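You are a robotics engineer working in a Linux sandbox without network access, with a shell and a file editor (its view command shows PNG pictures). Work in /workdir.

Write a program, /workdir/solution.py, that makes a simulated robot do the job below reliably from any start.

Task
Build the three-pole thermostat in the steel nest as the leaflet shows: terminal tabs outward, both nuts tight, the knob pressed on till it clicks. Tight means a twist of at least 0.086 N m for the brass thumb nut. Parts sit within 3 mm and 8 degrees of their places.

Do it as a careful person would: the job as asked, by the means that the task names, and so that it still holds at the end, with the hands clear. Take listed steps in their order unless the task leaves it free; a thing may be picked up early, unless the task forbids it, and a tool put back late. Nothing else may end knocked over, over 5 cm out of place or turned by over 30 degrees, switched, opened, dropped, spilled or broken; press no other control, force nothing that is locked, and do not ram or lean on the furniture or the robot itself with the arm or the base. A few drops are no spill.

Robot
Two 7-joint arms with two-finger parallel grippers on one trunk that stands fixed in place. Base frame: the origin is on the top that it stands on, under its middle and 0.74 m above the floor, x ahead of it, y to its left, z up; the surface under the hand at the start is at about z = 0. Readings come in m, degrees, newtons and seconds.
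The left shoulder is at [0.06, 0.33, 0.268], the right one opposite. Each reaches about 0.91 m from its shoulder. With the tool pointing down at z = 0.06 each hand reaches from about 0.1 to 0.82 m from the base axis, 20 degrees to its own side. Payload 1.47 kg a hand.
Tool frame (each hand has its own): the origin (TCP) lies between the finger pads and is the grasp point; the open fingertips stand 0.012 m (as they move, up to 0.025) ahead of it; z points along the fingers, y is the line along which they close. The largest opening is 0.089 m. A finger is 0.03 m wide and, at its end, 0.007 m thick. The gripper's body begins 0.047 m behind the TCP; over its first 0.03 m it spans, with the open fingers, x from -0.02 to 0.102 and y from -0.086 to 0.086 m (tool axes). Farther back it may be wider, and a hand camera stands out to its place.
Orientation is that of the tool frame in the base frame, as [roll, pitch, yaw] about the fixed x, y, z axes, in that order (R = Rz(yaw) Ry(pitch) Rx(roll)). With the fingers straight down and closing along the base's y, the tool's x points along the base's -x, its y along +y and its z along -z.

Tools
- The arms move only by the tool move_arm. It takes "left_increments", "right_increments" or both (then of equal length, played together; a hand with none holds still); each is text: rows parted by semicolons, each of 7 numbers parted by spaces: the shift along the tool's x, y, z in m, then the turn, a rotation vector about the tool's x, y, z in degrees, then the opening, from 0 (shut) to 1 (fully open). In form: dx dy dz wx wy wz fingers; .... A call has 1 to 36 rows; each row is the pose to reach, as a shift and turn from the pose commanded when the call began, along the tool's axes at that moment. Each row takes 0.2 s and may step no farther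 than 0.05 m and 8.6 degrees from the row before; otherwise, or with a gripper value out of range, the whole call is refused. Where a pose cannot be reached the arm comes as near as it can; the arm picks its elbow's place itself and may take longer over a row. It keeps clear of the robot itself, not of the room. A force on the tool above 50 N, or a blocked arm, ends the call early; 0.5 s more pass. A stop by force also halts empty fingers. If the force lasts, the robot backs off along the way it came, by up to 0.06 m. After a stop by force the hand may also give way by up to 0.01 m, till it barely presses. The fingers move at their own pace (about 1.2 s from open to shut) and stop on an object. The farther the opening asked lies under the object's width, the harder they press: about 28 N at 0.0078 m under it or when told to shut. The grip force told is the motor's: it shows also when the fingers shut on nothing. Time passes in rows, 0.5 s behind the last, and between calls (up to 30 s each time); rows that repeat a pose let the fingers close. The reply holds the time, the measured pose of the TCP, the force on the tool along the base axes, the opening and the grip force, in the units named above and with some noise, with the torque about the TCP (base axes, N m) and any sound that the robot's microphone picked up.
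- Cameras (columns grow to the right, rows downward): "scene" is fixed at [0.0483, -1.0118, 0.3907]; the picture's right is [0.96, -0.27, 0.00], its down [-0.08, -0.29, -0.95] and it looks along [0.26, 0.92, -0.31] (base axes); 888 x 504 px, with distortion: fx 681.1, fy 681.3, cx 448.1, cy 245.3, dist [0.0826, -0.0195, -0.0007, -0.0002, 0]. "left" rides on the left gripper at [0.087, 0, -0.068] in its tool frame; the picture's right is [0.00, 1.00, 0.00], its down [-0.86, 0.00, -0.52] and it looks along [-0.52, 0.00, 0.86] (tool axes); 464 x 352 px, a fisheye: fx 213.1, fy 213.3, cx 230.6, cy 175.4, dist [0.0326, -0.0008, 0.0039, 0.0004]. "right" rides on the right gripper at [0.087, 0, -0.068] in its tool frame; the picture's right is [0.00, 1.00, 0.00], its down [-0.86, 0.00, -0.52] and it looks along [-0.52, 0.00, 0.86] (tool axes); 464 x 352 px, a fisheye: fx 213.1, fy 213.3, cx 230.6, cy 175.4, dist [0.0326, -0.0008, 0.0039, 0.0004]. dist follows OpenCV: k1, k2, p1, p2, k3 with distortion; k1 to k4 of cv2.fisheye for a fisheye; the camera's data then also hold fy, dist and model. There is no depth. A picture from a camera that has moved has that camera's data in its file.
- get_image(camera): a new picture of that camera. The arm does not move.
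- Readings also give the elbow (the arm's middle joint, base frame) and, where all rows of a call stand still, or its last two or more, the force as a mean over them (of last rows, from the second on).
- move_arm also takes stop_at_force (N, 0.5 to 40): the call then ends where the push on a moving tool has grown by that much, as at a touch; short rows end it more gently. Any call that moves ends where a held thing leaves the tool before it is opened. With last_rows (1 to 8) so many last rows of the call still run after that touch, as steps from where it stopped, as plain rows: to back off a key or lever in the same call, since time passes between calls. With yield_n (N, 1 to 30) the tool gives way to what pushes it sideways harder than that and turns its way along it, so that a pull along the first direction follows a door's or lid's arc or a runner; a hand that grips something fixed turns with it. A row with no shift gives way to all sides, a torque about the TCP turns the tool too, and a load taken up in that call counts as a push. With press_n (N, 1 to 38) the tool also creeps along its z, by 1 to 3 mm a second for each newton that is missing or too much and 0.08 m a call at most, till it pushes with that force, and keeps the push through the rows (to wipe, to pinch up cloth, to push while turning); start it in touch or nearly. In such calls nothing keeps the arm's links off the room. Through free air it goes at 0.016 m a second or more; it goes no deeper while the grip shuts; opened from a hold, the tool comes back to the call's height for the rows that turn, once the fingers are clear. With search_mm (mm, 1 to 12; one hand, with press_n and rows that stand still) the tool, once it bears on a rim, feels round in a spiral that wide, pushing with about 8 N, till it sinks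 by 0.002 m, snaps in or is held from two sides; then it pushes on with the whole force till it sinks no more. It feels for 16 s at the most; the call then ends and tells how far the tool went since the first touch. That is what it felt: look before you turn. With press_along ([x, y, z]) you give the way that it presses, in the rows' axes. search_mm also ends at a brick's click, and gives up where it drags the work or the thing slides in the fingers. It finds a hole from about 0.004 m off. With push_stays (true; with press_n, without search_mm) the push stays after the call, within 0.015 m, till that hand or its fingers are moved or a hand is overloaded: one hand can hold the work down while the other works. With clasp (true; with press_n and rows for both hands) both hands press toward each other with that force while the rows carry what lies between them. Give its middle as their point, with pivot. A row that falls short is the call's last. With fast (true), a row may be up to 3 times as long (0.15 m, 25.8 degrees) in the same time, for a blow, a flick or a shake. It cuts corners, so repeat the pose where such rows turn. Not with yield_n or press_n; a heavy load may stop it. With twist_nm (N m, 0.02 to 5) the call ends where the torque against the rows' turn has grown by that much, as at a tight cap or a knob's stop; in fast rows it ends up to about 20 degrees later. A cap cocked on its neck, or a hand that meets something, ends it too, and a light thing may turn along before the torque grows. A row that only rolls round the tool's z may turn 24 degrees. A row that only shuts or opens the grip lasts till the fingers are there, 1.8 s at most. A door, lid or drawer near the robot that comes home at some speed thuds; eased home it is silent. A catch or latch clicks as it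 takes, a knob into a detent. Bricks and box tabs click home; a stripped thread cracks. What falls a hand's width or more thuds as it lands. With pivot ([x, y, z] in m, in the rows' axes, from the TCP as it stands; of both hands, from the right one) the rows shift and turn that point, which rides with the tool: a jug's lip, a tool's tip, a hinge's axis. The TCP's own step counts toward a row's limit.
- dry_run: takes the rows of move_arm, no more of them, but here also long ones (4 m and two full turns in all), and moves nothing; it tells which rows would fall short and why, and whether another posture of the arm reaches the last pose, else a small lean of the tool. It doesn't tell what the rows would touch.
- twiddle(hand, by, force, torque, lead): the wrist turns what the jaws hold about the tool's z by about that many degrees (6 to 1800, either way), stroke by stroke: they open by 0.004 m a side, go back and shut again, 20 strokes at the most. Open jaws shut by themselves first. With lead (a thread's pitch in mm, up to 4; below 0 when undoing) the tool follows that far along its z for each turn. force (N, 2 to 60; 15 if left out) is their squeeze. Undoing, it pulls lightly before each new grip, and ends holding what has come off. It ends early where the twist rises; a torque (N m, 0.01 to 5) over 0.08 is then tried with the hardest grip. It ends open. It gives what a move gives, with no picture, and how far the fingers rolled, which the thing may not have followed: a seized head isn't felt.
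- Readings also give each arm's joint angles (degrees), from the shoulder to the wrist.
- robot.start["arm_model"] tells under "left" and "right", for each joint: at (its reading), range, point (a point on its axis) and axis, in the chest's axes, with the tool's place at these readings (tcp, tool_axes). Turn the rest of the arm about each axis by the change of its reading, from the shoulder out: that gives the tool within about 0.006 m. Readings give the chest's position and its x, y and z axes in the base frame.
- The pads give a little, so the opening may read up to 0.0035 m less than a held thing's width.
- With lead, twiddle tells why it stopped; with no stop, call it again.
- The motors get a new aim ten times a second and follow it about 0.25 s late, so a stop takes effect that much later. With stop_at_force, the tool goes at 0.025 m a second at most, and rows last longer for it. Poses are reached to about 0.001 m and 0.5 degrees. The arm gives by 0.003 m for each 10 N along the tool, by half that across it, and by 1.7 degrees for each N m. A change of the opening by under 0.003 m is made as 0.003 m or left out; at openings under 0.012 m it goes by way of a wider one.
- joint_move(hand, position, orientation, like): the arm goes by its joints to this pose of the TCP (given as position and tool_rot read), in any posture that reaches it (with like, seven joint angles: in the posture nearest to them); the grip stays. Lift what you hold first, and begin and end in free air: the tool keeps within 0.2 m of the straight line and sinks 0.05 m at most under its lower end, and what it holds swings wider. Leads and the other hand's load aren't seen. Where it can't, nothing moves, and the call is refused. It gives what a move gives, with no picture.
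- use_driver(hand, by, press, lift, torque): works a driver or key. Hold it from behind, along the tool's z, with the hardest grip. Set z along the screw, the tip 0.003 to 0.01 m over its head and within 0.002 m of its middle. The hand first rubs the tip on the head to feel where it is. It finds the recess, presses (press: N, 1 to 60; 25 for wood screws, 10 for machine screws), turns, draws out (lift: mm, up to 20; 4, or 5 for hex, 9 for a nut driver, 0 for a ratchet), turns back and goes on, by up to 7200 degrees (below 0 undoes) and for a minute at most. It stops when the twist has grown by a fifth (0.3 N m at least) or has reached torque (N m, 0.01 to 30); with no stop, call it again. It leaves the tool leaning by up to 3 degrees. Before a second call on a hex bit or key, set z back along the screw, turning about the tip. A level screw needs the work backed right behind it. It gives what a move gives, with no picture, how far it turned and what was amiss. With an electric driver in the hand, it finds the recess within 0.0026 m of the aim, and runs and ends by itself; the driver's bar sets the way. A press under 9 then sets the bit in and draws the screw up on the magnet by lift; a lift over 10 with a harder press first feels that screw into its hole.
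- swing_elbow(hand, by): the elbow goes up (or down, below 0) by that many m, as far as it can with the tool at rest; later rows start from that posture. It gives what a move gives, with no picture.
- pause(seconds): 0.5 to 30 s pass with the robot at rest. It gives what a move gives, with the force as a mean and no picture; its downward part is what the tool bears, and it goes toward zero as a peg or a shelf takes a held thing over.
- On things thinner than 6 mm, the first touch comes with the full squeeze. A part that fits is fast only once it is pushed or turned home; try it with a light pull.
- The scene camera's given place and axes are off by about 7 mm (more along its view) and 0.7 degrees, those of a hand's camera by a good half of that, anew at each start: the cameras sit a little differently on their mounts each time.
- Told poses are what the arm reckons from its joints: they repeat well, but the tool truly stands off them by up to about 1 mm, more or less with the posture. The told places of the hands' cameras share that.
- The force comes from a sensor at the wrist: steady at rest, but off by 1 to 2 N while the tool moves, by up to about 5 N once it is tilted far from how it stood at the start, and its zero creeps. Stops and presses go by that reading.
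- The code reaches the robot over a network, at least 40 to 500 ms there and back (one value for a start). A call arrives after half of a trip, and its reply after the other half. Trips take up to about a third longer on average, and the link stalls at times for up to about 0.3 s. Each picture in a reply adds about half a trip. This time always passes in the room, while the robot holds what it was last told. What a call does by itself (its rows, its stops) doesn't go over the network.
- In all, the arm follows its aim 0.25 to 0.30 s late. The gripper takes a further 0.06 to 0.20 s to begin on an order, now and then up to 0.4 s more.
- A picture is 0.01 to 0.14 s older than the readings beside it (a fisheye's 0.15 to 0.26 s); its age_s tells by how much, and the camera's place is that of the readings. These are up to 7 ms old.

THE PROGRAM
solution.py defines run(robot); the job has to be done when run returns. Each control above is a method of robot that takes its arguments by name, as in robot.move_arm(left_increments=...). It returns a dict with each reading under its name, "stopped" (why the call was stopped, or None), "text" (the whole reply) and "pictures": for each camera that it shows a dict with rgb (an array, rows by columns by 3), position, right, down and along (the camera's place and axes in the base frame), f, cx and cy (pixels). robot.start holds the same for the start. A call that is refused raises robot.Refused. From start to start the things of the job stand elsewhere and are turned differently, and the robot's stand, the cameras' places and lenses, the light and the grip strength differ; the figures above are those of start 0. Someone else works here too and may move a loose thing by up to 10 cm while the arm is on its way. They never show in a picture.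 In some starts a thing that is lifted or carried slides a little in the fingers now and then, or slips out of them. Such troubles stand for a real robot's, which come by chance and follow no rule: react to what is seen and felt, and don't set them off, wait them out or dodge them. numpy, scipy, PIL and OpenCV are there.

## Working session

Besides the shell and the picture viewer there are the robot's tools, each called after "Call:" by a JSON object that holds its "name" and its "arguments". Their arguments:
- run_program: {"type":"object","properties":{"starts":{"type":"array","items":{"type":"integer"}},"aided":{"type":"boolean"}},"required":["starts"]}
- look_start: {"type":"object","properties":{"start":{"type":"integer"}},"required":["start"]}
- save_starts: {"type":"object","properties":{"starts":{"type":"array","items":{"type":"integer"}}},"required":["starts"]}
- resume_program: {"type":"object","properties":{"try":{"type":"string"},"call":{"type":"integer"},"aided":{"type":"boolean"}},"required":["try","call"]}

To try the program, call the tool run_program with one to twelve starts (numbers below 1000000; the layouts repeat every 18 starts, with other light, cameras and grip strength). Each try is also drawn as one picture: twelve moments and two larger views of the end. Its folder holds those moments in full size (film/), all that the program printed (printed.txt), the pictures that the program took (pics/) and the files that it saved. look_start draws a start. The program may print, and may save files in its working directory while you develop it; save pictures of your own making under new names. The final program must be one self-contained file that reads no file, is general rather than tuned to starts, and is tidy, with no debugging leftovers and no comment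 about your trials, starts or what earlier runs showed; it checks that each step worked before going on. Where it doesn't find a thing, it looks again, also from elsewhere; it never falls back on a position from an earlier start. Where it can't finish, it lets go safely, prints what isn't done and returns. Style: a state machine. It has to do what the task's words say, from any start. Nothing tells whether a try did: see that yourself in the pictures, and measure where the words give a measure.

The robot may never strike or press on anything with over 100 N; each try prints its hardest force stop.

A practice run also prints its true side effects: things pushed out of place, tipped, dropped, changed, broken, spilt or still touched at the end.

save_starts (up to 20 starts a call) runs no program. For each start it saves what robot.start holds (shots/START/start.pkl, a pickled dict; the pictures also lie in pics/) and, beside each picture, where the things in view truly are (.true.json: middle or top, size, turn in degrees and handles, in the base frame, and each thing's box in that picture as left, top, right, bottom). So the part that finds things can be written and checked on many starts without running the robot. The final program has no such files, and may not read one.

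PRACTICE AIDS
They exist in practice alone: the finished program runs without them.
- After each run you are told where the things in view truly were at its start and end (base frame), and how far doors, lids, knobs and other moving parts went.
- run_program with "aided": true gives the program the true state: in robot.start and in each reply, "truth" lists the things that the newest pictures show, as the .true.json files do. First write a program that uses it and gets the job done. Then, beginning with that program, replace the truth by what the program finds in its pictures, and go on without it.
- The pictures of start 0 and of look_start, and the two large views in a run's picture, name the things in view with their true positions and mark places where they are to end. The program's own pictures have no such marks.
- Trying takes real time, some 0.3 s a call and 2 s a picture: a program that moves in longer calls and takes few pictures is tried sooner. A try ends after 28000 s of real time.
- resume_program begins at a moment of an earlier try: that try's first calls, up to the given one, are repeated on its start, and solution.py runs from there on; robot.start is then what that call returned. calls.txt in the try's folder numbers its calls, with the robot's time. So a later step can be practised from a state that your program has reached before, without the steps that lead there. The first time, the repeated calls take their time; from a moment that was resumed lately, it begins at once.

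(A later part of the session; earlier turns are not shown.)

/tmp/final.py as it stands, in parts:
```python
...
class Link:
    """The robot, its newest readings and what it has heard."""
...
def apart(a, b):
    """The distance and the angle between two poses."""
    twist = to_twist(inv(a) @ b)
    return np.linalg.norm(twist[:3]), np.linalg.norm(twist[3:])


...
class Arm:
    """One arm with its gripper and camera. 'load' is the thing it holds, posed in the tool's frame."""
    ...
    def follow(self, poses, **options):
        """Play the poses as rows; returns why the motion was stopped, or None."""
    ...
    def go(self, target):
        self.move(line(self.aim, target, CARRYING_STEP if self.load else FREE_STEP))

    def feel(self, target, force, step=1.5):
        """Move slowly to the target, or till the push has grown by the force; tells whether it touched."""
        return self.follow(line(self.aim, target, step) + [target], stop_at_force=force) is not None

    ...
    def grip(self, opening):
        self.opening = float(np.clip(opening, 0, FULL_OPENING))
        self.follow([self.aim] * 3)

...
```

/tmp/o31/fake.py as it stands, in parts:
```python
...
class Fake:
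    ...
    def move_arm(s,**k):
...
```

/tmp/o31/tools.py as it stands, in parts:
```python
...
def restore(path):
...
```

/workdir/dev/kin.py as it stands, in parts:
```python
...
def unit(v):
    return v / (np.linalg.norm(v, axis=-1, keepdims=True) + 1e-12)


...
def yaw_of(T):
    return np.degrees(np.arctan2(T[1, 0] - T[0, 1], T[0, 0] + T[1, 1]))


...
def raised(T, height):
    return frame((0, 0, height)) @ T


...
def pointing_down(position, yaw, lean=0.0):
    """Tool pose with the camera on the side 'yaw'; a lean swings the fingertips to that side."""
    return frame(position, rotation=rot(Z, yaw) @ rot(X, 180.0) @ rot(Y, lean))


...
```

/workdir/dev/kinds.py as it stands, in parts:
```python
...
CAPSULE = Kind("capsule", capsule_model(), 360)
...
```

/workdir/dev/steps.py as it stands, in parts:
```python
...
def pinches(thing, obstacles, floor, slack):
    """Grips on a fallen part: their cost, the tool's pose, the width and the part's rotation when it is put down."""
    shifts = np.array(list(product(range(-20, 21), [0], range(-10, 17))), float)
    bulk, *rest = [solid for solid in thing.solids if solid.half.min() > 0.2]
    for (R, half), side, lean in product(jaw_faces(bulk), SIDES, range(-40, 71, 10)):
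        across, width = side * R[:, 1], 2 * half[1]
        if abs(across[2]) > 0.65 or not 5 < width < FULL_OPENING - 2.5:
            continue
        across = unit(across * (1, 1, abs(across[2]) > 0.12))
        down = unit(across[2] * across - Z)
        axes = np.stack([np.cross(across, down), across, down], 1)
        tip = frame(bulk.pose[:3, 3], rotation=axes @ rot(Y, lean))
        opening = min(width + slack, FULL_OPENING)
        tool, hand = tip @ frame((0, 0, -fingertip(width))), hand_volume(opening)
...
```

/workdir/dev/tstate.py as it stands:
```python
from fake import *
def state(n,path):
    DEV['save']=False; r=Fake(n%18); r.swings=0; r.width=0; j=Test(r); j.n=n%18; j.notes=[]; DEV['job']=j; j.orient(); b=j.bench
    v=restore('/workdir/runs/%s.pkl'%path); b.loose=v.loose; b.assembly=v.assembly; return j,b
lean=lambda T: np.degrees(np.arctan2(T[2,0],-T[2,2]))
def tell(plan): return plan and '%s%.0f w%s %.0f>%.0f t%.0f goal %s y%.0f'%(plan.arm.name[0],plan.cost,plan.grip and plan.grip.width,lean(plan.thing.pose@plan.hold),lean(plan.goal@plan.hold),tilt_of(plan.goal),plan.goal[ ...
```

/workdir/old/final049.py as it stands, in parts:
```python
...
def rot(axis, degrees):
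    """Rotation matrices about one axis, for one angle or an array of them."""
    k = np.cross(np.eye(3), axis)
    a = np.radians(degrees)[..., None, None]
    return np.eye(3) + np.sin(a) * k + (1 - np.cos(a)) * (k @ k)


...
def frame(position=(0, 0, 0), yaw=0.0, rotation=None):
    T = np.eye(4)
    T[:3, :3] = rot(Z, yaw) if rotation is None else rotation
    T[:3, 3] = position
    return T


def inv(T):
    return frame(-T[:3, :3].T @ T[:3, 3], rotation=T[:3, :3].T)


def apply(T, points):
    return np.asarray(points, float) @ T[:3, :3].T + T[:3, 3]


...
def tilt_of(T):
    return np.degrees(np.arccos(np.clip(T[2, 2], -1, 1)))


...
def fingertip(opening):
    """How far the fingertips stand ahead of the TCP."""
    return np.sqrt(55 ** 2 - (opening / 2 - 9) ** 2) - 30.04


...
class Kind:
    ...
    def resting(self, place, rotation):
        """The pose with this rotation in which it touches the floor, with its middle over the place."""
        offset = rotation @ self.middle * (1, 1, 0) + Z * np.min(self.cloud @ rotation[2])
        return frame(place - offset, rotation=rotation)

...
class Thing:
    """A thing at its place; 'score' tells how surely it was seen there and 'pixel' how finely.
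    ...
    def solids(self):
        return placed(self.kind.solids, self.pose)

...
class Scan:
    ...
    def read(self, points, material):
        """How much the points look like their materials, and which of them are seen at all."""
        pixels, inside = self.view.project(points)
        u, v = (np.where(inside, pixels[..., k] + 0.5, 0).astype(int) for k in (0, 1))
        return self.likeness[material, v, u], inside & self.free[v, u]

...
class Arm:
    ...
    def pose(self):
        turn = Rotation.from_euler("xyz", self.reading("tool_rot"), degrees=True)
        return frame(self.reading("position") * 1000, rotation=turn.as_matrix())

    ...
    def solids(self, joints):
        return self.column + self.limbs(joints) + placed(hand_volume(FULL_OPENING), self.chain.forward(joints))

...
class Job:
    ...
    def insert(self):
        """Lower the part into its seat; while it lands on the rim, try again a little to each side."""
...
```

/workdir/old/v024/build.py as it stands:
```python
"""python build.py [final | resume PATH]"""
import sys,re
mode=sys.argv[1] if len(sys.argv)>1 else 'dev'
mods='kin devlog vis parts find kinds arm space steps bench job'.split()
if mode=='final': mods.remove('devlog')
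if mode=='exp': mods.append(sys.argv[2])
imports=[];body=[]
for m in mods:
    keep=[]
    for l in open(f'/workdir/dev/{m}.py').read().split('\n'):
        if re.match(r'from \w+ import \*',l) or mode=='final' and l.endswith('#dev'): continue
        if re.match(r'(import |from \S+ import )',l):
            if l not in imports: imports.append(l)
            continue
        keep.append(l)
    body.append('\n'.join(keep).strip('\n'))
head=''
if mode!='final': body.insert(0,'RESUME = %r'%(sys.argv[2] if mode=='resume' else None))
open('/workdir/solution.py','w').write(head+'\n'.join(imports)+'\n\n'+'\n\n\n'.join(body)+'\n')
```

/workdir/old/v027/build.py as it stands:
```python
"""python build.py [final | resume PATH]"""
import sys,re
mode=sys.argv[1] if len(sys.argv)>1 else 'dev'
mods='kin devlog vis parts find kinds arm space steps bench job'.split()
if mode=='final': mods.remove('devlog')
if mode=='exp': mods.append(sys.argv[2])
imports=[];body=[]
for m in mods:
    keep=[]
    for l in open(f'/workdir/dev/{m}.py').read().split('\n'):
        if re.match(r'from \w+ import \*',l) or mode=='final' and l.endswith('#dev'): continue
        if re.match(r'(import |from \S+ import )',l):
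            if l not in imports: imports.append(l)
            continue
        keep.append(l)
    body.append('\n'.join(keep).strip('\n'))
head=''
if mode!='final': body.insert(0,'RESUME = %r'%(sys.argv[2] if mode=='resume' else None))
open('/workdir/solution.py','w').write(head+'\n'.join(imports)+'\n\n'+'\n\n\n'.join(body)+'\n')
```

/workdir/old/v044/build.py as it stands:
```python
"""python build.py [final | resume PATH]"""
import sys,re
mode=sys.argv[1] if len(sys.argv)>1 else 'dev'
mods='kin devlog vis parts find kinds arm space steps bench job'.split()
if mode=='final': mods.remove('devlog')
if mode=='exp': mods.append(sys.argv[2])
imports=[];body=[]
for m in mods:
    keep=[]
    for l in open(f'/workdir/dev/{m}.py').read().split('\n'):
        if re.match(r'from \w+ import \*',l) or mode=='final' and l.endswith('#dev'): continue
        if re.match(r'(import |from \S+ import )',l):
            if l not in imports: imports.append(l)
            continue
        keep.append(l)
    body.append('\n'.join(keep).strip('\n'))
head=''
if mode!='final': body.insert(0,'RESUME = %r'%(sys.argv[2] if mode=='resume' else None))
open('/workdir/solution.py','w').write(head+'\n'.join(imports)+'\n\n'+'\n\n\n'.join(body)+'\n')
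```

```bash
cd /workdir/dev; cat arm.py devlog.py build.py
```

```text
from kinds import *
from devlog import *

FULL_OPENING = 88.9
LONGEST_STEP, FREE_STEP, CARRYING_STEP = 48.0, 35.0, 16.0
GIVE = 0.5


class Trouble(Exception):
    """Something did not go as planned."""


class NoWay(Trouble):
    """No free way leads to where a hand should go, so it has stayed where it was."""


class Link:
    """The robot, its newest readings and what it has heard."""

    def __init__(self, robot):
        self.robot, self.latest, self.sounds = robot, robot.start, []

    def call(self, control, **arguments):
        """Use one of the robot's controls; returns why it was stopped, or None."""
        try:
            self.latest = getattr(self.robot, control)(**arguments)
        except self.robot.Refused as refusal:
            raise Trouble(f"{control} was refused: {refusal}") from None
        self.sounds += [line for line in self.latest["text"].splitlines() if line.startswith("heard")]
        log_call(self, control, arguments)  #dev
        return self.latest["stopped"]

    def heard(self, sound):
        return any(sound in line for line in self.sounds)


def apart(a, b):
    """The distance and the angle between two poses."""
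    twist = to_twist(inv(a) @ b)
    return np.linalg.norm(twist[:3]), np.linalg.norm(twist[3:])


def line(start, end, step):
    """Evenly spaced poses that lead from the start to the end."""
    distance, angle = apart(start, end)
    count, twist = int(max(distance / step, angle / 7)) + 1, to_twist(inv(start) @ end)
    return [start @ from_twist(twist * k / count) for k in range(1, count + 1)]


class Arm:
    """One arm with its gripper and camera. 'load' is the thing it holds, posed in the tool's frame."""

    def __init__(self, link, name):
        start = link.robot.start
        self.link, self.name, self.first_picture = link, name, start["pictures"][name]
        self.chain = Chain(start["arm_model"][name], np.array(start["chest position"]) * 1000)
        u, _, vt = np.linalg.svd(np.array([self.first_picture[axis] for axis in ("right", "down", "along")]).T)
        self.mount = inv(self.pose) @ frame(np.array(self.first_picture["position"]) * 1000, rotation=u @ vt)
        self.aim, self.opening, self.load = self.pose, FULL_OPENING, None
        self.column, self.rest, self.parked = column_model(*self.chain.shoulder), self.joints, True

    def reading(self, key):
        return np.array(self.link.latest[f"{self.name}_{key}"], float)

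    @property
    def pose(self):
        turn = Rotation.from_euler("xyz", self.reading("tool_rot"), degrees=True)
        return frame(self.reading("position") * 1000, rotation=turn.as_matrix())

    @property
    def joints(self):
        return self.reading("joint angles")

    @property
    def width(self):
        return float(self.reading("gripper_width")) * 1000

    @property
    def force(self):
        return self.reading("wrist_force")

    def limbs(self, joints):
        """The upper arm, the forearm with its outward bulges at both ends, and the wrist as solids."""
        links, points = self.chain.links(joints), self.chain.points
        elbow, wrist, flange = (apply(links[j], points[j]) for j in (3, 4, 6))
        shoulder, along = points[0] + 170 * unit(elbow - points[0]), unit(wrist - elbow)
        upper, lower = (np.sign(points[0, 1]) * links[j][:3, 1] for j in (3, 4))
        return [rod("unknown", 130, shoulder, elbow + 60 * unit(elbow - shoulder)),
                rod("unknown", 95, elbow + 62 * upper - 45 * along, elbow + 62 * upper + 130 * along),
                rod("unknown", 80, wrist + 48 * lower - 110 * along, wrist + 48 * lower + 35 * along),
                rod("unknown", 140, elbow, wrist + 45 * along), rod("unknown", 130, wrist, flange)]

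    def solids(self, joints):
        return self.column + self.limbs(joints) + placed(hand_volume(FULL_OPENING), self.chain.forward(joints))

    def follow(self, poses, **options):
        """Play the poses as rows; returns why the motion was stopped, or None."""
        for first in range(0, len(poses), 22):
            rows, before = line(self.aim, poses[first], LONGEST_STEP) + poses[first + 1:first + 22], self.aim
            numbers = [[*(to_twist(inv(before) @ T) / (1000, 1000, 1000, 1, 1, 1)), self.opening / FULL_OPENING]
                       for T in rows]
            text = ";".join(" ".join(f"{value:.5f}" for value in row) for row in numbers)
            stopped = self.link.call("move_arm", **{f"{self.name}_increments": text}, **options)
            if stopped and "row's line" not in stopped:
                self.aim = self.pose
                return stopped
            if stopped or "press_n" in options:
                way = unit((rows[-1] - before)[:3, 3]) if stopped else before[:3, 2]
                self.aim = frame(way * (way @ (self.pose - before)[:3, 3])) @ before
                return stopped
            self.aim = rows[-1]
            if apart(before, self.aim)[0] > 3:
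                self.track()
        return None

    def track(self):
        """Rows count from the commanded pose, which is not told: keep the idea of it near the readings."""
        distance, angle = apart(self.aim, self.pose)
        gain = 0.3 if distance < 2.2 and angle < 1.5 else 1.0
        self.aim = self.aim @ from_twist(gain * to_twist(inv(self.aim) @ self.pose))

    def move(self, poses):
        """Play the poses through free air and come to rest."""
        stopped = self.follow(poses + poses[-1:] * 2)
        if stopped:
            raise Trouble(stopped)

    def go(self, target):
        self.move(line(self.aim, target, CARRYING_STEP if self.load else FREE_STEP))

    def feel(self, target, force, step=1.5):
        """Move slowly to the target, or till the push has grown by the force; tells whether it touched."""
        return self.follow(line(self.aim, target, step) + [target], stop_at_force=force) is not None

    def press(self, force):
        """Push along the fingers for a moment and ease off again; returns the pose under the push."""
        self.follow([self.aim] * 4, press_n=force)
        pushed, eased = self.pose, self.aim
        self.aim = eased @ frame(GIVE * force * Z)
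        self.follow([eased] * 2)
        return pushed

    def grip(self, opening):
        self.opening = float(np.clip(opening, 0, FULL_OPENING))
        self.follow([self.aim] * 3)

    def use(self, control, **arguments):
        """Use a control that leaves the hand at a pose of its own choosing."""
        stopped = self.link.call(control, hand=self.name, **arguments)
        self.aim = self.pose
        return stopped

    def lift_elbow(self, posture):
        """Rows leave the elbow to the arm, which lets it sink to one side: bring it up to where the posture has it."""
        planned, actual = (apply(self.chain.links(q)[3], self.chain.points[3])[2] for q in (posture, self.joints))
        if planned > actual + 15:
            log("elbow", planned - actual, self.joints.round())  #dev
            stopped = self.link.call("swing_elbow", hand=self.name, by=float(planned - actual) / 1000)
            log("elbow now", stopped, self.joints.round(), apart(self.aim, self.pose))  #dev
            if stopped:
                raise Trouble(stopped)
            self.track()

    def swing(self, target, posture):
        """Go by the joints to a posture at the target; tells whether the robot knew a way there."""
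        angles = Rotation.from_matrix(target[:3, :3]).as_euler("xyz", degrees=True)
        try:
            stopped = self.use("joint_move", position=(target[:3, 3] / 1000).tolist(), orientation=angles.tolist(),
                               like=posture.tolist())
        except Trouble as t:  #dev
            log("swing refused", t)  #dev
            return False  #dev
        except Trouble:
            return False
        if stopped:
            raise Trouble(stopped)
        self.aim = target
        self.track()
        return True

    def turn_wrist(self, angle):
        """Turn the last joint and no other."""
        posture = self.joints + (0, 0, 0, 0, 0, 0, angle)
        self.swing(self.aim @ inv(self.chain.forward(self.joints)) @ self.chain.forward(posture), posture)

    def view_of(self, picture):
        return View(picture, self.pose, self.mount, finger_model(self.width) + knuckle_model(self.width))

    def look(self):
        reply = self.link.robot.get_image(camera=self.name)
        view = self.view_of(reply["pictures"][self.name])
        keep(view, self, reply.get("truth"))  #dev
        return view

    def calibrate(self, background):
        """Find how the camera sits on its mount from the fingers' outline at three openings."""
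        views, twist = [], np.zeros(6)
        for opening in (FULL_OPENING, 56, 24):
            self.grip(opening)
            views.append((self.look(), self.width))
        for reach in (14, 10, 7, 5, 4, 3, 2, 2):
            levers, measures = [], []
            for view, width in views:
                view.pose = view.tool @ self.mount @ from_twist(twist)
                view.hand = placed(knuckle_model(width), view.tool)
                edges = visible_edges(view, placed(finger_model(width), view.tool), background)
                measures.append(measure(view, edges, reach))
                levers.append(-leverage(edges, view.pose))
            offset, weight = np.hstack(measures)
            twist += robust_step(np.vstack(levers), offset, weight, (4, 4, 4, 0.3, 0.3, 0.3), twist, 0.25 * reach)
        log("cal", self.name, twist, np.mean((abs(offset) < 1) & (weight > 0.1)), len(offset))  #dev
        if np.mean((abs(offset) < 1) & (weight > 0.1)) < 0.7:
            raise Trouble(f"the {self.name} camera does not show the fingers clearly")
        self.mount = self.mount @ from_twist(twist)
        views[-1][0].hand += placed(finger_model(self.width), self.pose)
        return views[-1][0]
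from kin import *
from vis import *
import pickle, time, builtins
import cv2
np.set_printoptions(precision=2,suppress=True,linewidth=220,legacy='1.25')
DEV=dict(count=0,calls=0,time=0.0,file=None,t0=time.time(),state='',job=None,save=True)
def log(*a):
    if DEV['file'] is None: return
    print('%4d %6.1f'%(DEV['calls'],DEV['time']),*['%.2f'%x if isinstance(x,float) else x for x in a],file=DEV['file'],flush=True)
def guard():
    if DEV['file'] is not None and (time.time()-DEV['t0']>DEV.get('most',2700) or time.process_time()-DEV.get("cpu",0)>400): raise RuntimeError('practice time guard')
def log_call(link,control,args):
    guard()
    r=link.latest; DEV['calls']+=1; DEV['time']=r['time']
    DEV['cpu']=time.process_time()
    h=args.get('hand') or ('left' if 'left_increments' in args else 'right')
    extra=[l[:150] if DEV['calls']>60 else l for l in r['text'].split('\n') if l and not l.startswith(('left_','right_','chest','time','truth','left joints','right joints','stops so far','hardest press'))]
    opt={k:v for k,v in args.items() if not k.endswith('increments') and k not in('hand','position','orientation','like')}
    if control=='move_arm' and DEV.get('q') is not None and DEV['q'][0]==h and abs(np.array(r[h+'_joint angles'])-DEV['q'][1]).max()>25: log('      q',np.round(r[h+'_joint angles']))
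    b=DEV['job'].bench if DEV['job'] else None
    if b:
        a=b.arms[h=='right']; g=gaps(a.limbs(a.joints),b.furniture_cloud,50).min()
        if g<8: log('      near %.0f'%g,control,h,a.joints.round())
        if control=='joint_move' and abs(a.joints-args['like']).max()>8: log('      jm off',(a.joints-args['like']).round())
        DEV['jm']=DEV.get('jm',0)+(control=='joint_move')
    DEV['q']=h,np.array(r[h+'_joint angles'])
    if extra or opt: log('      ~',control,opt,'z %.1f'%(r[h+'_position'][2]*1000),'F',r[h+'_wrist_force'],'w %.1f'%(r[h+'_gripper_width']*1000),extra)
def pack(things): return [(t.kind.name,t.pose,t.score,t.pixel,t.fallen) for t in things]
def keep(view,arm,truth):
    DEV['count']+=1; DEV['calls']+=1
    if DEV['file'] is None or not DEV['save']: return
    b=DEV['job'].bench
    d=dict(view.__dict__); d['rgb']=cv2.imencode('.png',view.rgb.astype(np.uint8))[1]; d['hand']=[tuple(s) for s in view.hand]
    d.update(truth=truth,arm=arm.name,width=arm.width,load=pack([arm.load] if arm.load else []),assembly=pack(b.assembly),loose=pack(b.loose),
             furniture=[tuple(s) for s in b.furniture],other=[tuple(s) for s in b.other(arm).solids(b.other(arm).joints)])
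    name='%03d_%s'%(DEV['count'],DEV['state']); pickle.dump(d,open(name+'.pkl','wb')); log('      picture',name,'wall %.0f cpu %.0f'%(time.time()-DEV['t0'],time.process_time()))
    odd=[(t['name'].split()[-1][:4],np.round(np.array(t['centre'])*1000).astype(int).tolist(),t['tilt']) for t in truth or [] if t.get('tilt',0)>4 and t['name'].split()[-1] not in('leaflet',)]
    if odd and odd!=DEV.get('odd'): log('true tilted',odd)
    DEV['odd']=odd or DEV.get('odd')
    for t in truth or []:
        k=t['name'].split()[-1]; old=DEV.setdefault('first',{})
        if arm.load and k==arm.load.kind.name:
            P=view.tool@arm.load.pose; c=apply(P,(arm.load.kind.cloud.max(0)+arm.load.kind.cloud.min(0))/2); d=np.array(t['centre'])*1000-c
            if np.linalg.norm(d)<15: log('true load off',d@view.tool[:3,:3],'yaw',wrap(t['yaw']-yaw_of(P),arm.load.kind.period or 1e-6),'h',1000*(t['foot_top_z'][1]-t['foot_top_z'][0]))
def show(things): return ' '.join('%s(%.0f,%.0f,%.0f|%.2f)'%(t.kind.name[:4]+'*'*int(t.fallen),*t.place[:2],yaw_of(t.pose),t.score) for t in things)
"""python build.py [final | exp MODULE]"""
import sys,re
mode=sys.argv[1] if len(sys.argv)>1 else 'dev'
mods='kin devlog vis parts find kinds arm space steps bench job'.split()
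TITLES=dict(kin='Geometry and kinematics',vis='Solids, and fitting their outlines to pictures',parts='The shapes of the parts, the hand and the furniture',
  find='Finding things in a picture',arm='Moving one arm',space='Keeping clear of things',steps="The leaflet's steps and the grips for them",
  bench='What lies where, and how to fetch it',job='The job')
HEAD='''"""Build the three-pole thermostat in the steel nest.

The hand cameras find the nest, the leaflet and the parts by fitting models of their shapes to the pictures. Each part
is then fetched, lined up over its seat by sight, lowered into it by touch and checked, in the leaflet's order.
The class Job at the end is the state machine. Lengths are in millimetres, angles in degrees, forces in newtons,
and poses are 4 x 4 matrices in the base frame.
"""
'''
if mode=='final': mods.remove('devlog')
if mode=='exp': mods.append(sys.argv[2])
imports=[];body=[]
for m in mods:
    keep=[]
    for l in open(f'/workdir/dev/{m}.py').read().split('\n'):
        if re.match(r'from \w+ import \*',l) or mode=='final' and l.endswith('#dev'): continue
        if re.match(r'(import |from \S+ import )',l):
            if l not in imports: imports.append(l)
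            continue
        keep.append(l)
    text='\n'.join(keep).strip('\n')
    if m in TITLES: text=('# ---- %s '%TITLES[m]).ljust(120,'-')+'\n\n'+text
    body.append(text)
if mode=='final':
    imports=['from collections import Counter, namedtuple','from contextlib import contextmanager, suppress','from dataclasses import dataclass','from functools import cached_property','from itertools import chain, islice, product','',
             'import cv2','import numpy as np','from scipy import ndimage','from scipy.spatial import KDTree','from scipy.spatial.transform import Rotation']
else: body.insert(0,'RESUME = None')
open(sys.argv[2] if mode=='final' and len(sys.argv)>2 else '/workdir/solution.py','w').write(HEAD+'\n'.join(imports)+'\n\n'+'\n\n\n'.join(body)+'\n')
```

```bash
cd /workdir; cat > solution.py <<'E'
import cv2, numpy as np
def run(robot):
    ims=[]
    def snap(tag):
        r=robot.get_image(camera="right"); a=r["pictures"]["right"]["rgb"]
        s=robot.get_image(camera="scene")["pictures"]["scene"]["rgb"]
        cv2.imwrite(f"s_{tag}.png",np.ascontiguousarray(s[...,::-1]))
        cv2.imwrite(f"h_{tag}.png",np.ascontiguousarray(a[...,::-1]))
        print(tag,r.get("right_position"),r.get("right_tool_rot"),r.get("right_gripper_width"),r.get("right_wrist_force"),[(t["centre"],t.get("tilt"),t["yaw"]) for t in r.get("truth") or [] if "capsule" in t["name"]])
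    snap(0)
    o=41.1/88.9
    robot.move_arm(right_increments=";".join([f"0 0 0 0 0 0 {o}"]*3)); snap(1)
    for k in range(2,6):
        robot.move_arm(right_increments=";".join(f"0 0 {-0.005*i} 0 0 0 {o}" for i in (1,2,3,3))); snap(k)
E
```

```text
(no output)
```

Call:
{"name": "resume_program", "arguments": {"try": "054_start12", "call": 81, "aided": true}}

```text
start 12: the program ran to its end; ended at 218 s after 17 calls; force stops 0; side effects: tp capsule is still touched; picture: runs/055_start12/film.png
truly, at the start (base frame, m): ceramic switch body middle [0.472, 0.012, 0.036], turned 59.0 degrees; brass terminal middle [0.141, 0.13, 0.013], turned -93.0 degrees; brass terminal middle [0.142, 0.086, 0.013], turned -88.0 degrees; brass terminal middle [0.143, 0.041, 0.013], turned -83.0 degrees; brass terminal middle [0.187, 0.131, 0.013], turned -93.0 degrees; brass terminal middle [0.188, 0.087, 0.013], turned -88.0 degrees; brass terminal middle [0.189, 0.042, 0.013], turned -83.0 degrees; contact bridge middle [0.313, 0.258, 0.02], turned -67.0 degrees; contact bridge middle [0.328, 0.217, 0.02], turned -71.0 degrees; contact bridge middle [0.343, 0.176, 0.02], turned -75.0 degrees; pusher yoke middle [0.419, -0.237, 0.005], turned -173.0 degrees; sensor capsule middle [0.452, -0.126, 0.008], turned -87.0 degrees; spindle bracket middle [0.25, -0.301, 0.016], turned 156.0 degrees; brass thumb nut middle [0.299, -0.134, 0.005], turned 139.0 degrees; brass thumb nut middle [0.062, -0.155, 0.005], turned -123.0 degrees; dial knob middle [0.23, -0.216, 0.01], turned -100.0 degrees
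truly, at the end (base frame, m): ceramic switch body middle [0.472, 0.013, 0.036], turned 59.0 degrees; brass terminal middle [0.141, 0.13, 0.013], turned -93.0 degrees; brass terminal middle [0.142, 0.086, 0.013], turned -88.0 degrees; brass terminal middle [0.143, 0.041, 0.013], turned -83.0 degrees; brass terminal middle [0.187, 0.131, 0.013], turned -93.0 degrees; brass terminal middle [0.188, 0.087, 0.013], turned -88.0 degrees; brass terminal middle [0.189, 0.042, 0.013], turned -83.0 degrees; contact bridge middle [0.313, 0.258, 0.02], turned -67.0 degrees; contact bridge middle [0.328, 0.217, 0.02], turned -71.0 degrees; contact bridge middle [0.343, 0.176, 0.02], turned -75.0 degrees; pusher yoke middle [0.419, -0.237, 0.005], turned -173.0 degrees; sensor capsule middle [0.504, -0.429, 0.054], turned 46.0 degrees; spindle bracket middle [0.25, -0.301, 0.016], turned 156.0 degrees; brass thumb nut middle [0.299, -0.134, 0.005], turned 139.0 degrees; brass thumb nut middle [0.062, -0.155, 0.005], turned -123.0 degrees; dial knob middle [0.23, -0.216, 0.01], turned -100.0 degrees
0 None None None None [([0.446, -0.372, 0.052], 74, 38.0)]
1 None None None None [([0.453, -0.377, 0.042], 56, 46.0)]
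2 None None None None [([0.463, -0.389, 0.045], 61, 46.0)]
3 None None None None [([0.476, -0.402, 0.047], 68, 46.0)]
4 None None None None [([0.492, -0.417, 0.05], 81, 46.0)]
5 None None None None [([0.504, -0.429, 0.054], 85, 46.0)]
```

```bash
cd /workdir; cp old/final049.py solution.py; cd runs/055_start12; python - <<'E'
import cv2,numpy as np
H=[cv2.imread(f'h_{k}.png') for k in (0,1,3,5)]
S=[cv2.imread(f's_{k}.png') for k in (0,1,3,5)]
print(S[0].shape)
cv2.imwrite('/tmp/a.png',np.vstack([np.hstack(H),np.hstack([cv2.resize(s[130:400,440:796],(464,352)) for s in S])]))
E
```

```text
(504, 888, 3)
```

View /tmp/a.png

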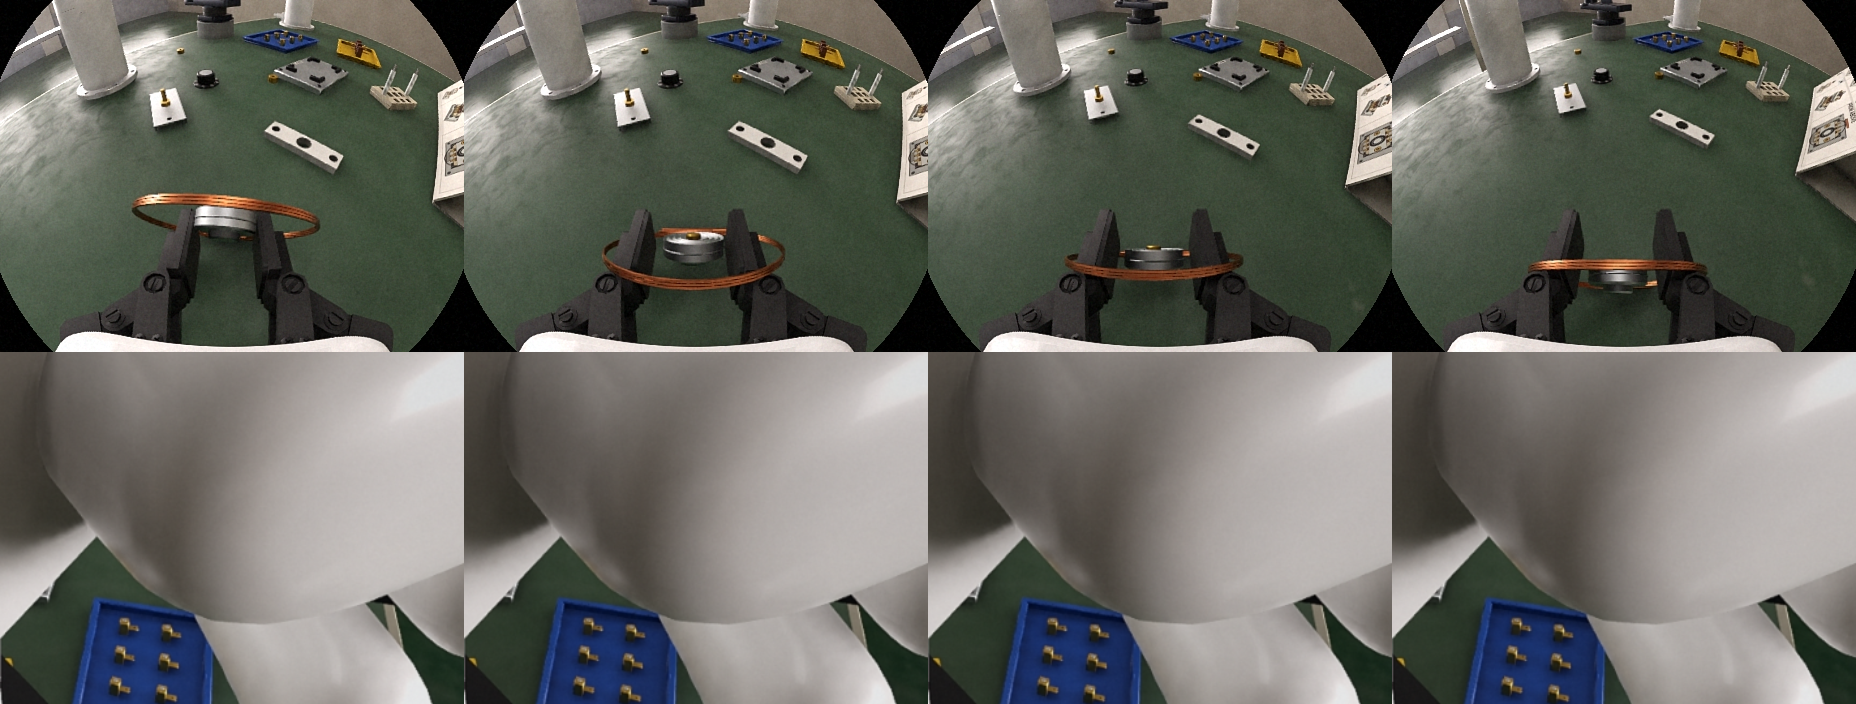

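```bash
cd /workdir; cat > /tmp/mk.py <<'E'
import sys
open('/workdir/solution.py','w').write('''
import cv2, numpy as np
from scipy.spatial.transform import Rotation
def run(robot):
    R=Rotation.from_euler("xyz",robot.start["right_tool_rot"],degrees=True).as_matrix()
    back=-R[:,2]*(1,1,0); back/=np.linalg.norm(back); up=np.array([0,0,1.])
    def snap(tag):
        r=robot.get_image(camera="right"); a=r["pictures"]["right"]["rgb"]
        cv2.imwrite(f"h_{tag}.png",np.ascontiguousarray(a[...,::-1]))
        print(tag,[(t["centre"],t.get("tilt"),t["yaw"]) for t in r.get("truth") or [] if "capsule" in t["name"]])
    def mv(rows,**k):
        r=robot.move_arm(right_increments=";".join("%f %f %f 0 0 0 %f"%(*(R.T@(b*back+u*up)/1000),o/88.9) for b,u,o in rows),**k)
        print(r["right_position"],r["right_gripper_width"],r["right_wrist_force"],r["stopped"])
'''+''.join('    '+l+'\n' for l in sys.argv[1].split('|')))
E
python /tmp/mk.py 'mv([(0,0,36)]*3); snap(0)|mv([(k*15,0,36) for k in (1,2,2)]); snap(1)|mv([(k*48,0,36) for k in (1,2,2,2)]); snap(2)|mv([(k*48,0,36) for k in (-.5,-.5)]); mv([(k*100,0,36) for k in (1,1,1)],fast=True); snap(3)'
```

```text
(no output)
```

Call:
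{"name": "resume_program", "arguments": {"try": "054_start12", "call": 81, "aided": true}}

```text
start 12: the program ran to its end; ended at 216 s after 9 calls; force stops 0; side effects: tp capsule is still touched; picture: runs/056_start12/film.png
truly, at the start (base frame, m): ceramic switch body middle [0.472, 0.012, 0.036], turned 59.0 degrees; brass terminal middle [0.141, 0.13, 0.013], turned -93.0 degrees; brass terminal middle [0.142, 0.086, 0.013], turned -88.0 degrees; brass terminal middle [0.143, 0.041, 0.013], turned -83.0 degrees; brass terminal middle [0.187, 0.131, 0.013], turned -93.0 degrees; brass terminal middle [0.188, 0.087, 0.013], turned -88.0 degrees; brass terminal middle [0.189, 0.042, 0.013], turned -83.0 degrees; contact bridge middle [0.313, 0.258, 0.02], turned -67.0 degrees; contact bridge middle [0.328, 0.217, 0.02], turned -71.0 degrees; contact bridge middle [0.343, 0.176, 0.02], turned -75.0 degrees; pusher yoke middle [0.419, -0.237, 0.005], turned -173.0 degrees; sensor capsule middle [0.452, -0.126, 0.008], turned -87.0 degrees; spindle bracket middle [0.25, -0.301, 0.016], turned 156.0 degrees; brass thumb nut middle [0.299, -0.134, 0.005], turned 139.0 degrees; brass thumb nut middle [0.062, -0.155, 0.005], turned -123.0 degrees; dial knob middle [0.23, -0.216, 0.01], turned -100.0 degrees
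truly, at the end (base frame, m): ceramic switch body middle [0.472, 0.013, 0.036], turned 59.0 degrees; brass terminal middle [0.141, 0.13, 0.013], turned -93.0 degrees; brass terminal middle [0.142, 0.086, 0.013], turned -88.0 degrees; brass terminal middle [0.143, 0.041, 0.013], turned -83.0 degrees; brass terminal middle [0.187, 0.131, 0.013], turned -93.0 degrees; brass terminal middle [0.188, 0.087, 0.013], turned -88.0 degrees; brass terminal middle [0.189, 0.042, 0.013], turned -83.0 degrees; contact bridge middle [0.313, 0.258, 0.02], turned -67.0 degrees; contact bridge middle [0.328, 0.217, 0.02], turned -71.0 degrees; contact bridge middle [0.343, 0.176, 0.02], turned -75.0 degrees; pusher yoke middle [0.419, -0.237, 0.005], turned -173.0 degrees; sensor capsule middle [0.502, -0.428, 0.04], turned 46.0 degrees; spindle bracket middle [0.25, -0.301, 0.016], turned 156.0 degrees; brass thumb nut middle [0.299, -0.134, 0.005], turned 139.0 degrees; brass thumb nut middle [0.062, -0.155, 0.005], turned -123.0 degrees; dial knob middle [0.23, -0.216, 0.01], turned -100.0 degrees
[0.4605, -0.3868, 0.0523] 0.0359 [0.0, 0.3, 0.2] None
0 [([0.45, -0.375, 0.041], 53, 46.0)]
[0.4813, -0.4066, 0.0524] 0.0359 [0.1, 0.0, -0.1] None
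1 [([0.469, -0.395, 0.04], 52, 46.0)]
[0.5157, -0.4401, 0.0522] 0.0359 [-0.2, 0.1, -0.1] None
2 [([0.503, -0.428, 0.04], 51, 46.0)]
[0.498, -0.4231, 0.0526] 0.0359 [0.2, 0.2, 0.2] None
[0.5146, -0.44, 0.052] 0.0359 [-0.4, 0.2, 0.1] None
3 [([0.502, -0.428, 0.04], 51, 46.0)]
```

```bash
cd /workdir; cp old/final049.py solution.py; cd dev; mkdir -p ../old/v054; cp *.py ../old/v054/; python - <<'E'
s=open('steps.py').read()
old="""    bulk, *rest = [solid for solid in thing.solids if solid.half.min() > 0.2]
"""
new="""    rest = [solid for solid in thing.solids if solid.half.min() > 0.2]
    bulk = rest.pop(-2 if thing.kind is CAPSULE and tilt_of(thing.pose) > 90 else 0)
"""
assert old in s
s=s.replace(old,new)
open('steps.py','w').write(s)
E
cat > /tmp/t9.py <<'E'
import sys; sys.path.insert(0,'/workdir/dev')
from tstate import *
t=Thing(CAPSULE,CAPSULE.resting(np.array([400,0,0.]),rot(X,180+6.8)),fallen=True)
print(tilt_of(t.pose),[ (s.shape,s.half.round(1),s.pose[:3,3].round(1)) for s in t.solids][-2])
for c,tool,w,R in sorted(pinches(t,np.zeros((0,3)),0,9),key=lambda g:g[0])[:14]:
    tip=tool@frame((0,0,fingertip(w)))
    print(round(c),w,round(lean(tool)),'rod in tip',apply(inv(tip),t.solids[-2].pose[:3,3]).round(1),'tilt',round(tilt_of(frame(rotation=R))))
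E
OMP_NUM_THREADS=1 python /tmp/t9.py; cat kinds.py
```

```text
173.2 ('rod', array([ 2.3,  2.3, 25.2]), array([399.8, -50.2,   2.7]))
445 50.3 0 rod in tip [ 8.  0. -4.] tilt 173
445 50.3 0 rod in tip [-8.  0. -4.] tilt 173
457 50.3 -10 rod in tip [ 9.  0. -3.] tilt 173
457 50.3 10 rod in tip [-9.  0. -3.] tilt 173
467 50.3 -10 rod in tip [ 9.  0. -3.] tilt 163
467 50.3 10 rod in tip [-9.  0. -3.] tilt 163
from find import *

NEST = Kind("nest", nest_model(), 180)
TRAYS = Kind("blue tray", tray_model("blue", 168, 134), 180), Kind("yellow tray", tray_model("yellow", 168, 114), 180)
BODY = Kind("body", body_model(), 180, rests=((113, 0), (90, 90)))
TERMINAL = Kind("terminal", terminal_model(), 360, 6, "blue",
                rests=((35, 0), (90, 90), (90, 180), (90, 270), (138, 0), (180, 0)))
BRIDGE = Kind("bridge", bridge_model(), 180, 3, "yellow", rests=((49, 0), (90, 90), (147, 0), (180, 0)))
YOKE = Kind("yoke", yoke_model(), 180, rests=((90, 0), (180, 0)))
CAPSULE = Kind("capsule", capsule_model(), 360)
BRACKET = Kind("bracket", bracket_model(), 180, rests=((90, 0), (125, 0), (150, 90)))
NUT = Kind("nut", nut_model(), 0, 2, rests=((90, 0), (180, 0)))
KNOB = Kind("knob", knob_model(), 0, rests=((107, 0), (180, 0)))
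OTHER_FACE = frame(NUT.height * Z, rotation=rot(X, 180.0))
PARTS = (BODY, TERMINAL, BRIDGE, YOKE, CAPSULE, BRACKET, NUT, KNOB)
```

```bash
cd /workdir/dev; cat > /tmp/t9.py <<'E'
import sys; sys.path.insert(0,'/workdir/dev')
from tstate import *
v=restore('/workdir/runs/054_start12/014_approach.pkl')
t=[t for t in v.loose if t.kind is CAPSULE][0]
print(repr(t.pose.round(4).tolist()))
print(t.solids[-2].pose[:3,3], v.tool[:3,3], yaw_of(v.tool), [x for x in v.truth if 'capsule' in x['name']])
E
OMP_NUM_THREADS=1 python /tmp/t9.py | tee /tmp/pose.txt
cat > xflip.py <<E
from job import *
POSE=np.array($(head -1 /tmp/pose.txt))
E
cat >> xflip.py <<'E'
def run(robot):
    link=Link(robot); arm=Arm(link,"right")
    def snap(tag):
        r=robot.get_image(camera="right"); a=r["pictures"]["right"]["rgb"]
        cv2.imwrite(f"h_{tag}.png",np.ascontiguousarray(a[...,::-1]))
        print(tag,arm.pose[:3,3].round(1),arm.width,arm.force,[(t["centre"],t.get("tilt"),t["yaw"]) for t in r.get("truth") or [] if "capsule" in t["name"]])
    bulb=apply(POSE,(0,50.6,8)); way=unit((POSE[:3,3]-bulb)*(1,1,0))
    yaw=np.degrees(np.arctan2(way[1],way[0]))
    tool=min((pointing_down(bulb*(1,1,0)-8*way+(fingertip(50.3)+0.3)*Z,yaw+k) for k in (0,180)),key=lambda T:apart(T,arm.pose)[1])
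    arm.opening=59
    arm.go(raised(tool,70)); arm.go(raised(tool,12)); print(arm.feel(tool,6)); snap(0)
    arm.grip(0); snap(1)
    start=arm.aim; r=97
    def at(a): return frame(way*r*(1-np.cos(np.radians(a)))+Z*r*np.sin(np.radians(a)))@start
    for k,(a,b) in enumerate(((0,30),(30,60),(60,90),(90,115),(115,140))):
        print(arm.follow([at(x) for x in np.arange(a+2.5,b+1,2.5)]+[at(b)])); snap(k+2)
    arm.grip(70); snap(7)
    arm.go(raised(arm.aim,40)); snap(8)
E
python build.py exp xflip; grep -n "def pointing_down" -A5 kin.py
```

```text
[[-0.8225, 0.555, -0.1244, 410.6439], [0.5597, 0.8287, -0.0032, -60.1186], [0.1013, -0.0723, -0.9922, 16.6256], [0.0, 0.0, 0.0, 1.0]]
[437.86 -18.3    5.02] [408.8 -60.5  79.8] 45.75619653498765 [{'name': 'sensor capsule', 'centre': [0.411, -0.059, 0.009], 'size': [0.097, 0.102, 0.016], 'yaw': 146.0, 'tilt': 172, 'foot_top_z': [-0.008, 0.027]}]
70:def pointing_down(position, yaw, lean=0.0):
71-    """Tool pose with the camera on the side 'yaw'; a lean swings the fingertips to that side."""
72-    return frame(position, rotation=rot(Z, yaw) @ rot(X, 180.0) @ rot(Y, lean))
73-
74-
75-class Chain:
```

Call:
{"name": "resume_program", "arguments": {"try": "054_start12", "call": 67, "aided": true}}

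```text
start 12: the program crashed; ended at 176 s after 0 calls; force stops 0; side effects: none; picture: runs/057_start12/film.png
truly, at the start (base frame, m): ceramic switch body middle [0.472, 0.012, 0.036], turned 59.0 degrees; brass terminal middle [0.141, 0.13, 0.013], turned -93.0 degrees; brass terminal middle [0.142, 0.086, 0.013], turned -88.0 degrees; brass terminal middle [0.143, 0.041, 0.013], turned -83.0 degrees; brass terminal middle [0.187, 0.131, 0.013], turned -93.0 degrees; brass terminal middle [0.188, 0.087, 0.013], turned -88.0 degrees; brass terminal middle [0.189, 0.042, 0.013], turned -83.0 degrees; contact bridge middle [0.313, 0.258, 0.02], turned -67.0 degrees; contact bridge middle [0.328, 0.217, 0.02], turned -71.0 degrees; contact bridge middle [0.343, 0.176, 0.02], turned -75.0 degrees; pusher yoke middle [0.419, -0.237, 0.005], turned -173.0 degrees; sensor capsule middle [0.452, -0.126, 0.008], turned -87.0 degrees; spindle bracket middle [0.25, -0.301, 0.016], turned 156.0 degrees; brass thumb nut middle [0.299, -0.134, 0.005], turned 139.0 degrees; brass thumb nut middle [0.062, -0.155, 0.005], turned -123.0 degrees; dial knob middle [0.23, -0.216, 0.01], turned -100.0 degrees
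truly, at the end (base frame, m): ceramic switch body middle [0.472, 0.013, 0.036], turned 59.0 degrees; brass terminal middle [0.141, 0.13, 0.013], turned -93.0 degrees; brass terminal middle [0.142, 0.086, 0.013], turned -88.0 degrees; brass terminal middle [0.143, 0.041, 0.013], turned -83.0 degrees; brass terminal middle [0.187, 0.131, 0.013], turned -93.0 degrees; brass terminal middle [0.188, 0.087, 0.013], turned -88.0 degrees; brass terminal middle [0.189, 0.042, 0.013], turned -83.0 degrees; contact bridge middle [0.313, 0.258, 0.02], turned -67.0 degrees; contact bridge middle [0.328, 0.217, 0.02], turned -71.0 degrees; contact bridge middle [0.343, 0.176, 0.02], turned -75.0 degrees; pusher yoke middle [0.419, -0.237, 0.005], turned -173.0 degrees; sensor capsule middle [0.411, -0.059, 0.009], turned 146.0 degrees; spindle bracket middle [0.25, -0.301, 0.016], turned 156.0 degrees; brass thumb nut middle [0.299, -0.134, 0.005], turned 139.0 degrees; brass thumb nut middle [0.062, -0.155, 0.005], turned -123.0 degrees; dial knob middle [0.23, -0.216, 0.01], turned -100.0 degrees
Traceback (most recent call last):
  File "solution.py", line 2478, in run
    link=Link(robot); arm=Arm(link,"right")
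                          ~~~^^^^^^^^^^^^^^
  File "solution.py", line 1046, in __init__
    self.link, self.name, self.first_picture = link, name, start["pictures"][name]
                                                           ~~~~~~~~~~~~~~~~~^^^^^^
KeyError: 'right'
```

```bash
cd /workdir/dev; sed -i 's/    link=Link(robot); arm=Arm(link,"right")/    link=Link(robot); arm=Arm.__new__(Arm); arm.link,arm.name,arm.load=link,"right",None; arm.aim=arm.pose/' xflip.py; python build.py exp xflip
```

```text
(no output)
```

Call:
{"name": "resume_program", "arguments": {"try": "054_start12", "call": 67, "aided": true}}

```text
start 12: the program ran to its end; ended at 204 s after 20 calls; force stops 0; side effects: none; picture: runs/058_start12/film.png
truly, at the start (base frame, m): ceramic switch body middle [0.472, 0.012, 0.036], turned 59.0 degrees; brass terminal middle [0.141, 0.13, 0.013], turned -93.0 degrees; brass terminal middle [0.142, 0.086, 0.013], turned -88.0 degrees; brass terminal middle [0.143, 0.041, 0.013], turned -83.0 degrees; brass terminal middle [0.187, 0.131, 0.013], turned -93.0 degrees; brass terminal middle [0.188, 0.087, 0.013], turned -88.0 degrees; brass terminal middle [0.189, 0.042, 0.013], turned -83.0 degrees; contact bridge middle [0.313, 0.258, 0.02], turned -67.0 degrees; contact bridge middle [0.328, 0.217, 0.02], turned -71.0 degrees; contact bridge middle [0.343, 0.176, 0.02], turned -75.0 degrees; pusher yoke middle [0.419, -0.237, 0.005], turned -173.0 degrees; sensor capsule middle [0.452, -0.126, 0.008], turned -87.0 degrees; spindle bracket middle [0.25, -0.301, 0.016], turned 156.0 degrees; brass thumb nut middle [0.299, -0.134, 0.005], turned 139.0 degrees; brass thumb nut middle [0.062, -0.155, 0.005],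 turned -123.0 degrees; dial knob middle [0.23, -0.216, 0.01], turned -100.0 degrees
truly, at the end (base frame, m): ceramic switch body middle [0.38, -0.145, 0.041], turned 19.0 degrees; brass terminal middle [0.141, 0.13, 0.013], turned -93.0 degrees; brass terminal middle [0.142, 0.086, 0.013], turned -88.0 degrees; brass terminal middle [0.143, 0.041, 0.013], turned -83.0 degrees; brass terminal middle [0.187, 0.131, 0.013], turned -93.0 degrees; brass terminal middle [0.188, 0.087, 0.013], turned -88.0 degrees; brass terminal middle [0.189, 0.042, 0.013], turned -83.0 degrees; contact bridge middle [0.313, 0.258, 0.02], turned -67.0 degrees; contact bridge middle [0.328, 0.217, 0.02], turned -71.0 degrees; contact bridge middle [0.343, 0.176, 0.02], turned -75.0 degrees; pusher yoke middle [0.419, -0.237, 0.005], turned -173.0 degrees; sensor capsule middle [0.418, -0.05, 0.008], turned 149.0 degrees; spindle bracket middle [0.25, -0.301, 0.016], turned 156.0 degrees; brass thumb nut middle [0.299, -0.134, 0.005], turned 139.0 degrees; brass thumb nut middle [0.062, -0.155, 0.005], turned -123.0 degrees; dial knob middle [0.23, -0.216, 0.01], turned -100.0 degrees
True
0 [442.1 -11.5  36.2] 59.6 [0.7 0.6 1.9] [([0.411, -0.059, 0.009], 172, 146.0)]
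1 [443.3 -10.8  40.2] 8.5 [-0.2  0.2  8. ] [([0.411, -0.059, 0.009], 172, 146.0)]
None
2 [434.5 -22.6  83.9] 8.5 [ 0.4  0.3 -1.7] [([0.41, -0.059, 0.009], 172, 146.0)]
None
3 [415.8 -52.2 120. ] 8.5 [ 0.2  0.1 -1.9] [([0.41, -0.059, 0.009], 172, 146.0)]
None
4 [389.5 -93.3 132.8] 8.5 [ 0.5  0.  -2. ] [([0.41, -0.059, 0.009], 172, 146.0)]
None
5 [ 367.4 -127.5  124.1] 8.5 [ 0.6  0.3 -1.9] [([0.41, -0.059, 0.009], 172, 146.0)]
None
6 [ 349.5 -155.4   98.6] 8.5 [ 0.6  0.4 -1.7] [([0.41, -0.059, 0.009], 172, 146.0)]
7 [ 349.2 -155.2   98.6] 69.6 [0.5 0.2 0. ] [([0.418, -0.05, 0.008], 172, 149.0)]
8 [ 349.  -155.7  138.5] 69.6 [0.5 0.1 0. ] [([0.418, -0.05, 0.008], 172, 149.0)]
```

```bash
cd /workdir/dev; awk '$1>=111 && $1<=122' ../runs/054_start12/log.txt | grep "picture\|plan \|lies" | cut -c1-120; P=$(awk '$1>111 && $1<=122' ../runs/054_start12/log.txt | grep "picture" | head -1 | awk '{print $4}'); sed -i "s#054_start12/014_approach#054_start12/$P#" /tmp/t9.py; OMP_NUM_THREADS=1 python /tmp/t9.py | tee /tmp/pose.txt; sed -i "2s/.*/POSE=np.array($(head -1 /tmp/pose.txt))/" xflip.py; python build.py exp xflip; sed -n 108,118p ../runs/054_start12/calls.txt
```

```text
 111  320.4       picture 022_inspect wall 398 cpu 130
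 111  320.4 plan right caps*(436,-301,-17|0.84) (32.1, 0, 0.0, 0.0) 41.10 cost 185.11 None [ 488.97 -498.55   48.67  -71
 117  361.8       picture 023_approach wall 475 cpu 173
 117  361.8 lies [-0.53  0.44  0.   -0.   -0.    0.62] 0.95 280
[[0.9649, -0.2605, 0.033, 435.7352], [-0.2626, -0.9581, 0.1144, -300.8337], [0.0018, -0.119, -0.9929, 15.5092], [0.0, 0.0, 0.0, 1.0]]
[ 422.67 -348.36    1.54] [ 438.6 -289.    77.1] 73.95359054196705 [{'name': 'sensor capsule', 'centre': [0.435, -0.302, 0.008], 'size': [0.097, 0.102, 0.016], 'yaw': -15.0, 'tilt': 173, 'foot_top_z': [-0.006, 0.022]}]
108 313.3 s move_arm
109 316.9 s move_arm
110 320.4 s move_arm
111 320.5 s get_image
112 352.0 s move_arm
113 354.8 s move_arm
114 358.1 s move_arm
115 360.2 s joint_move
116 361.8 s move_arm
117 361.9 s get_image
118 363.2 s move_arm
```

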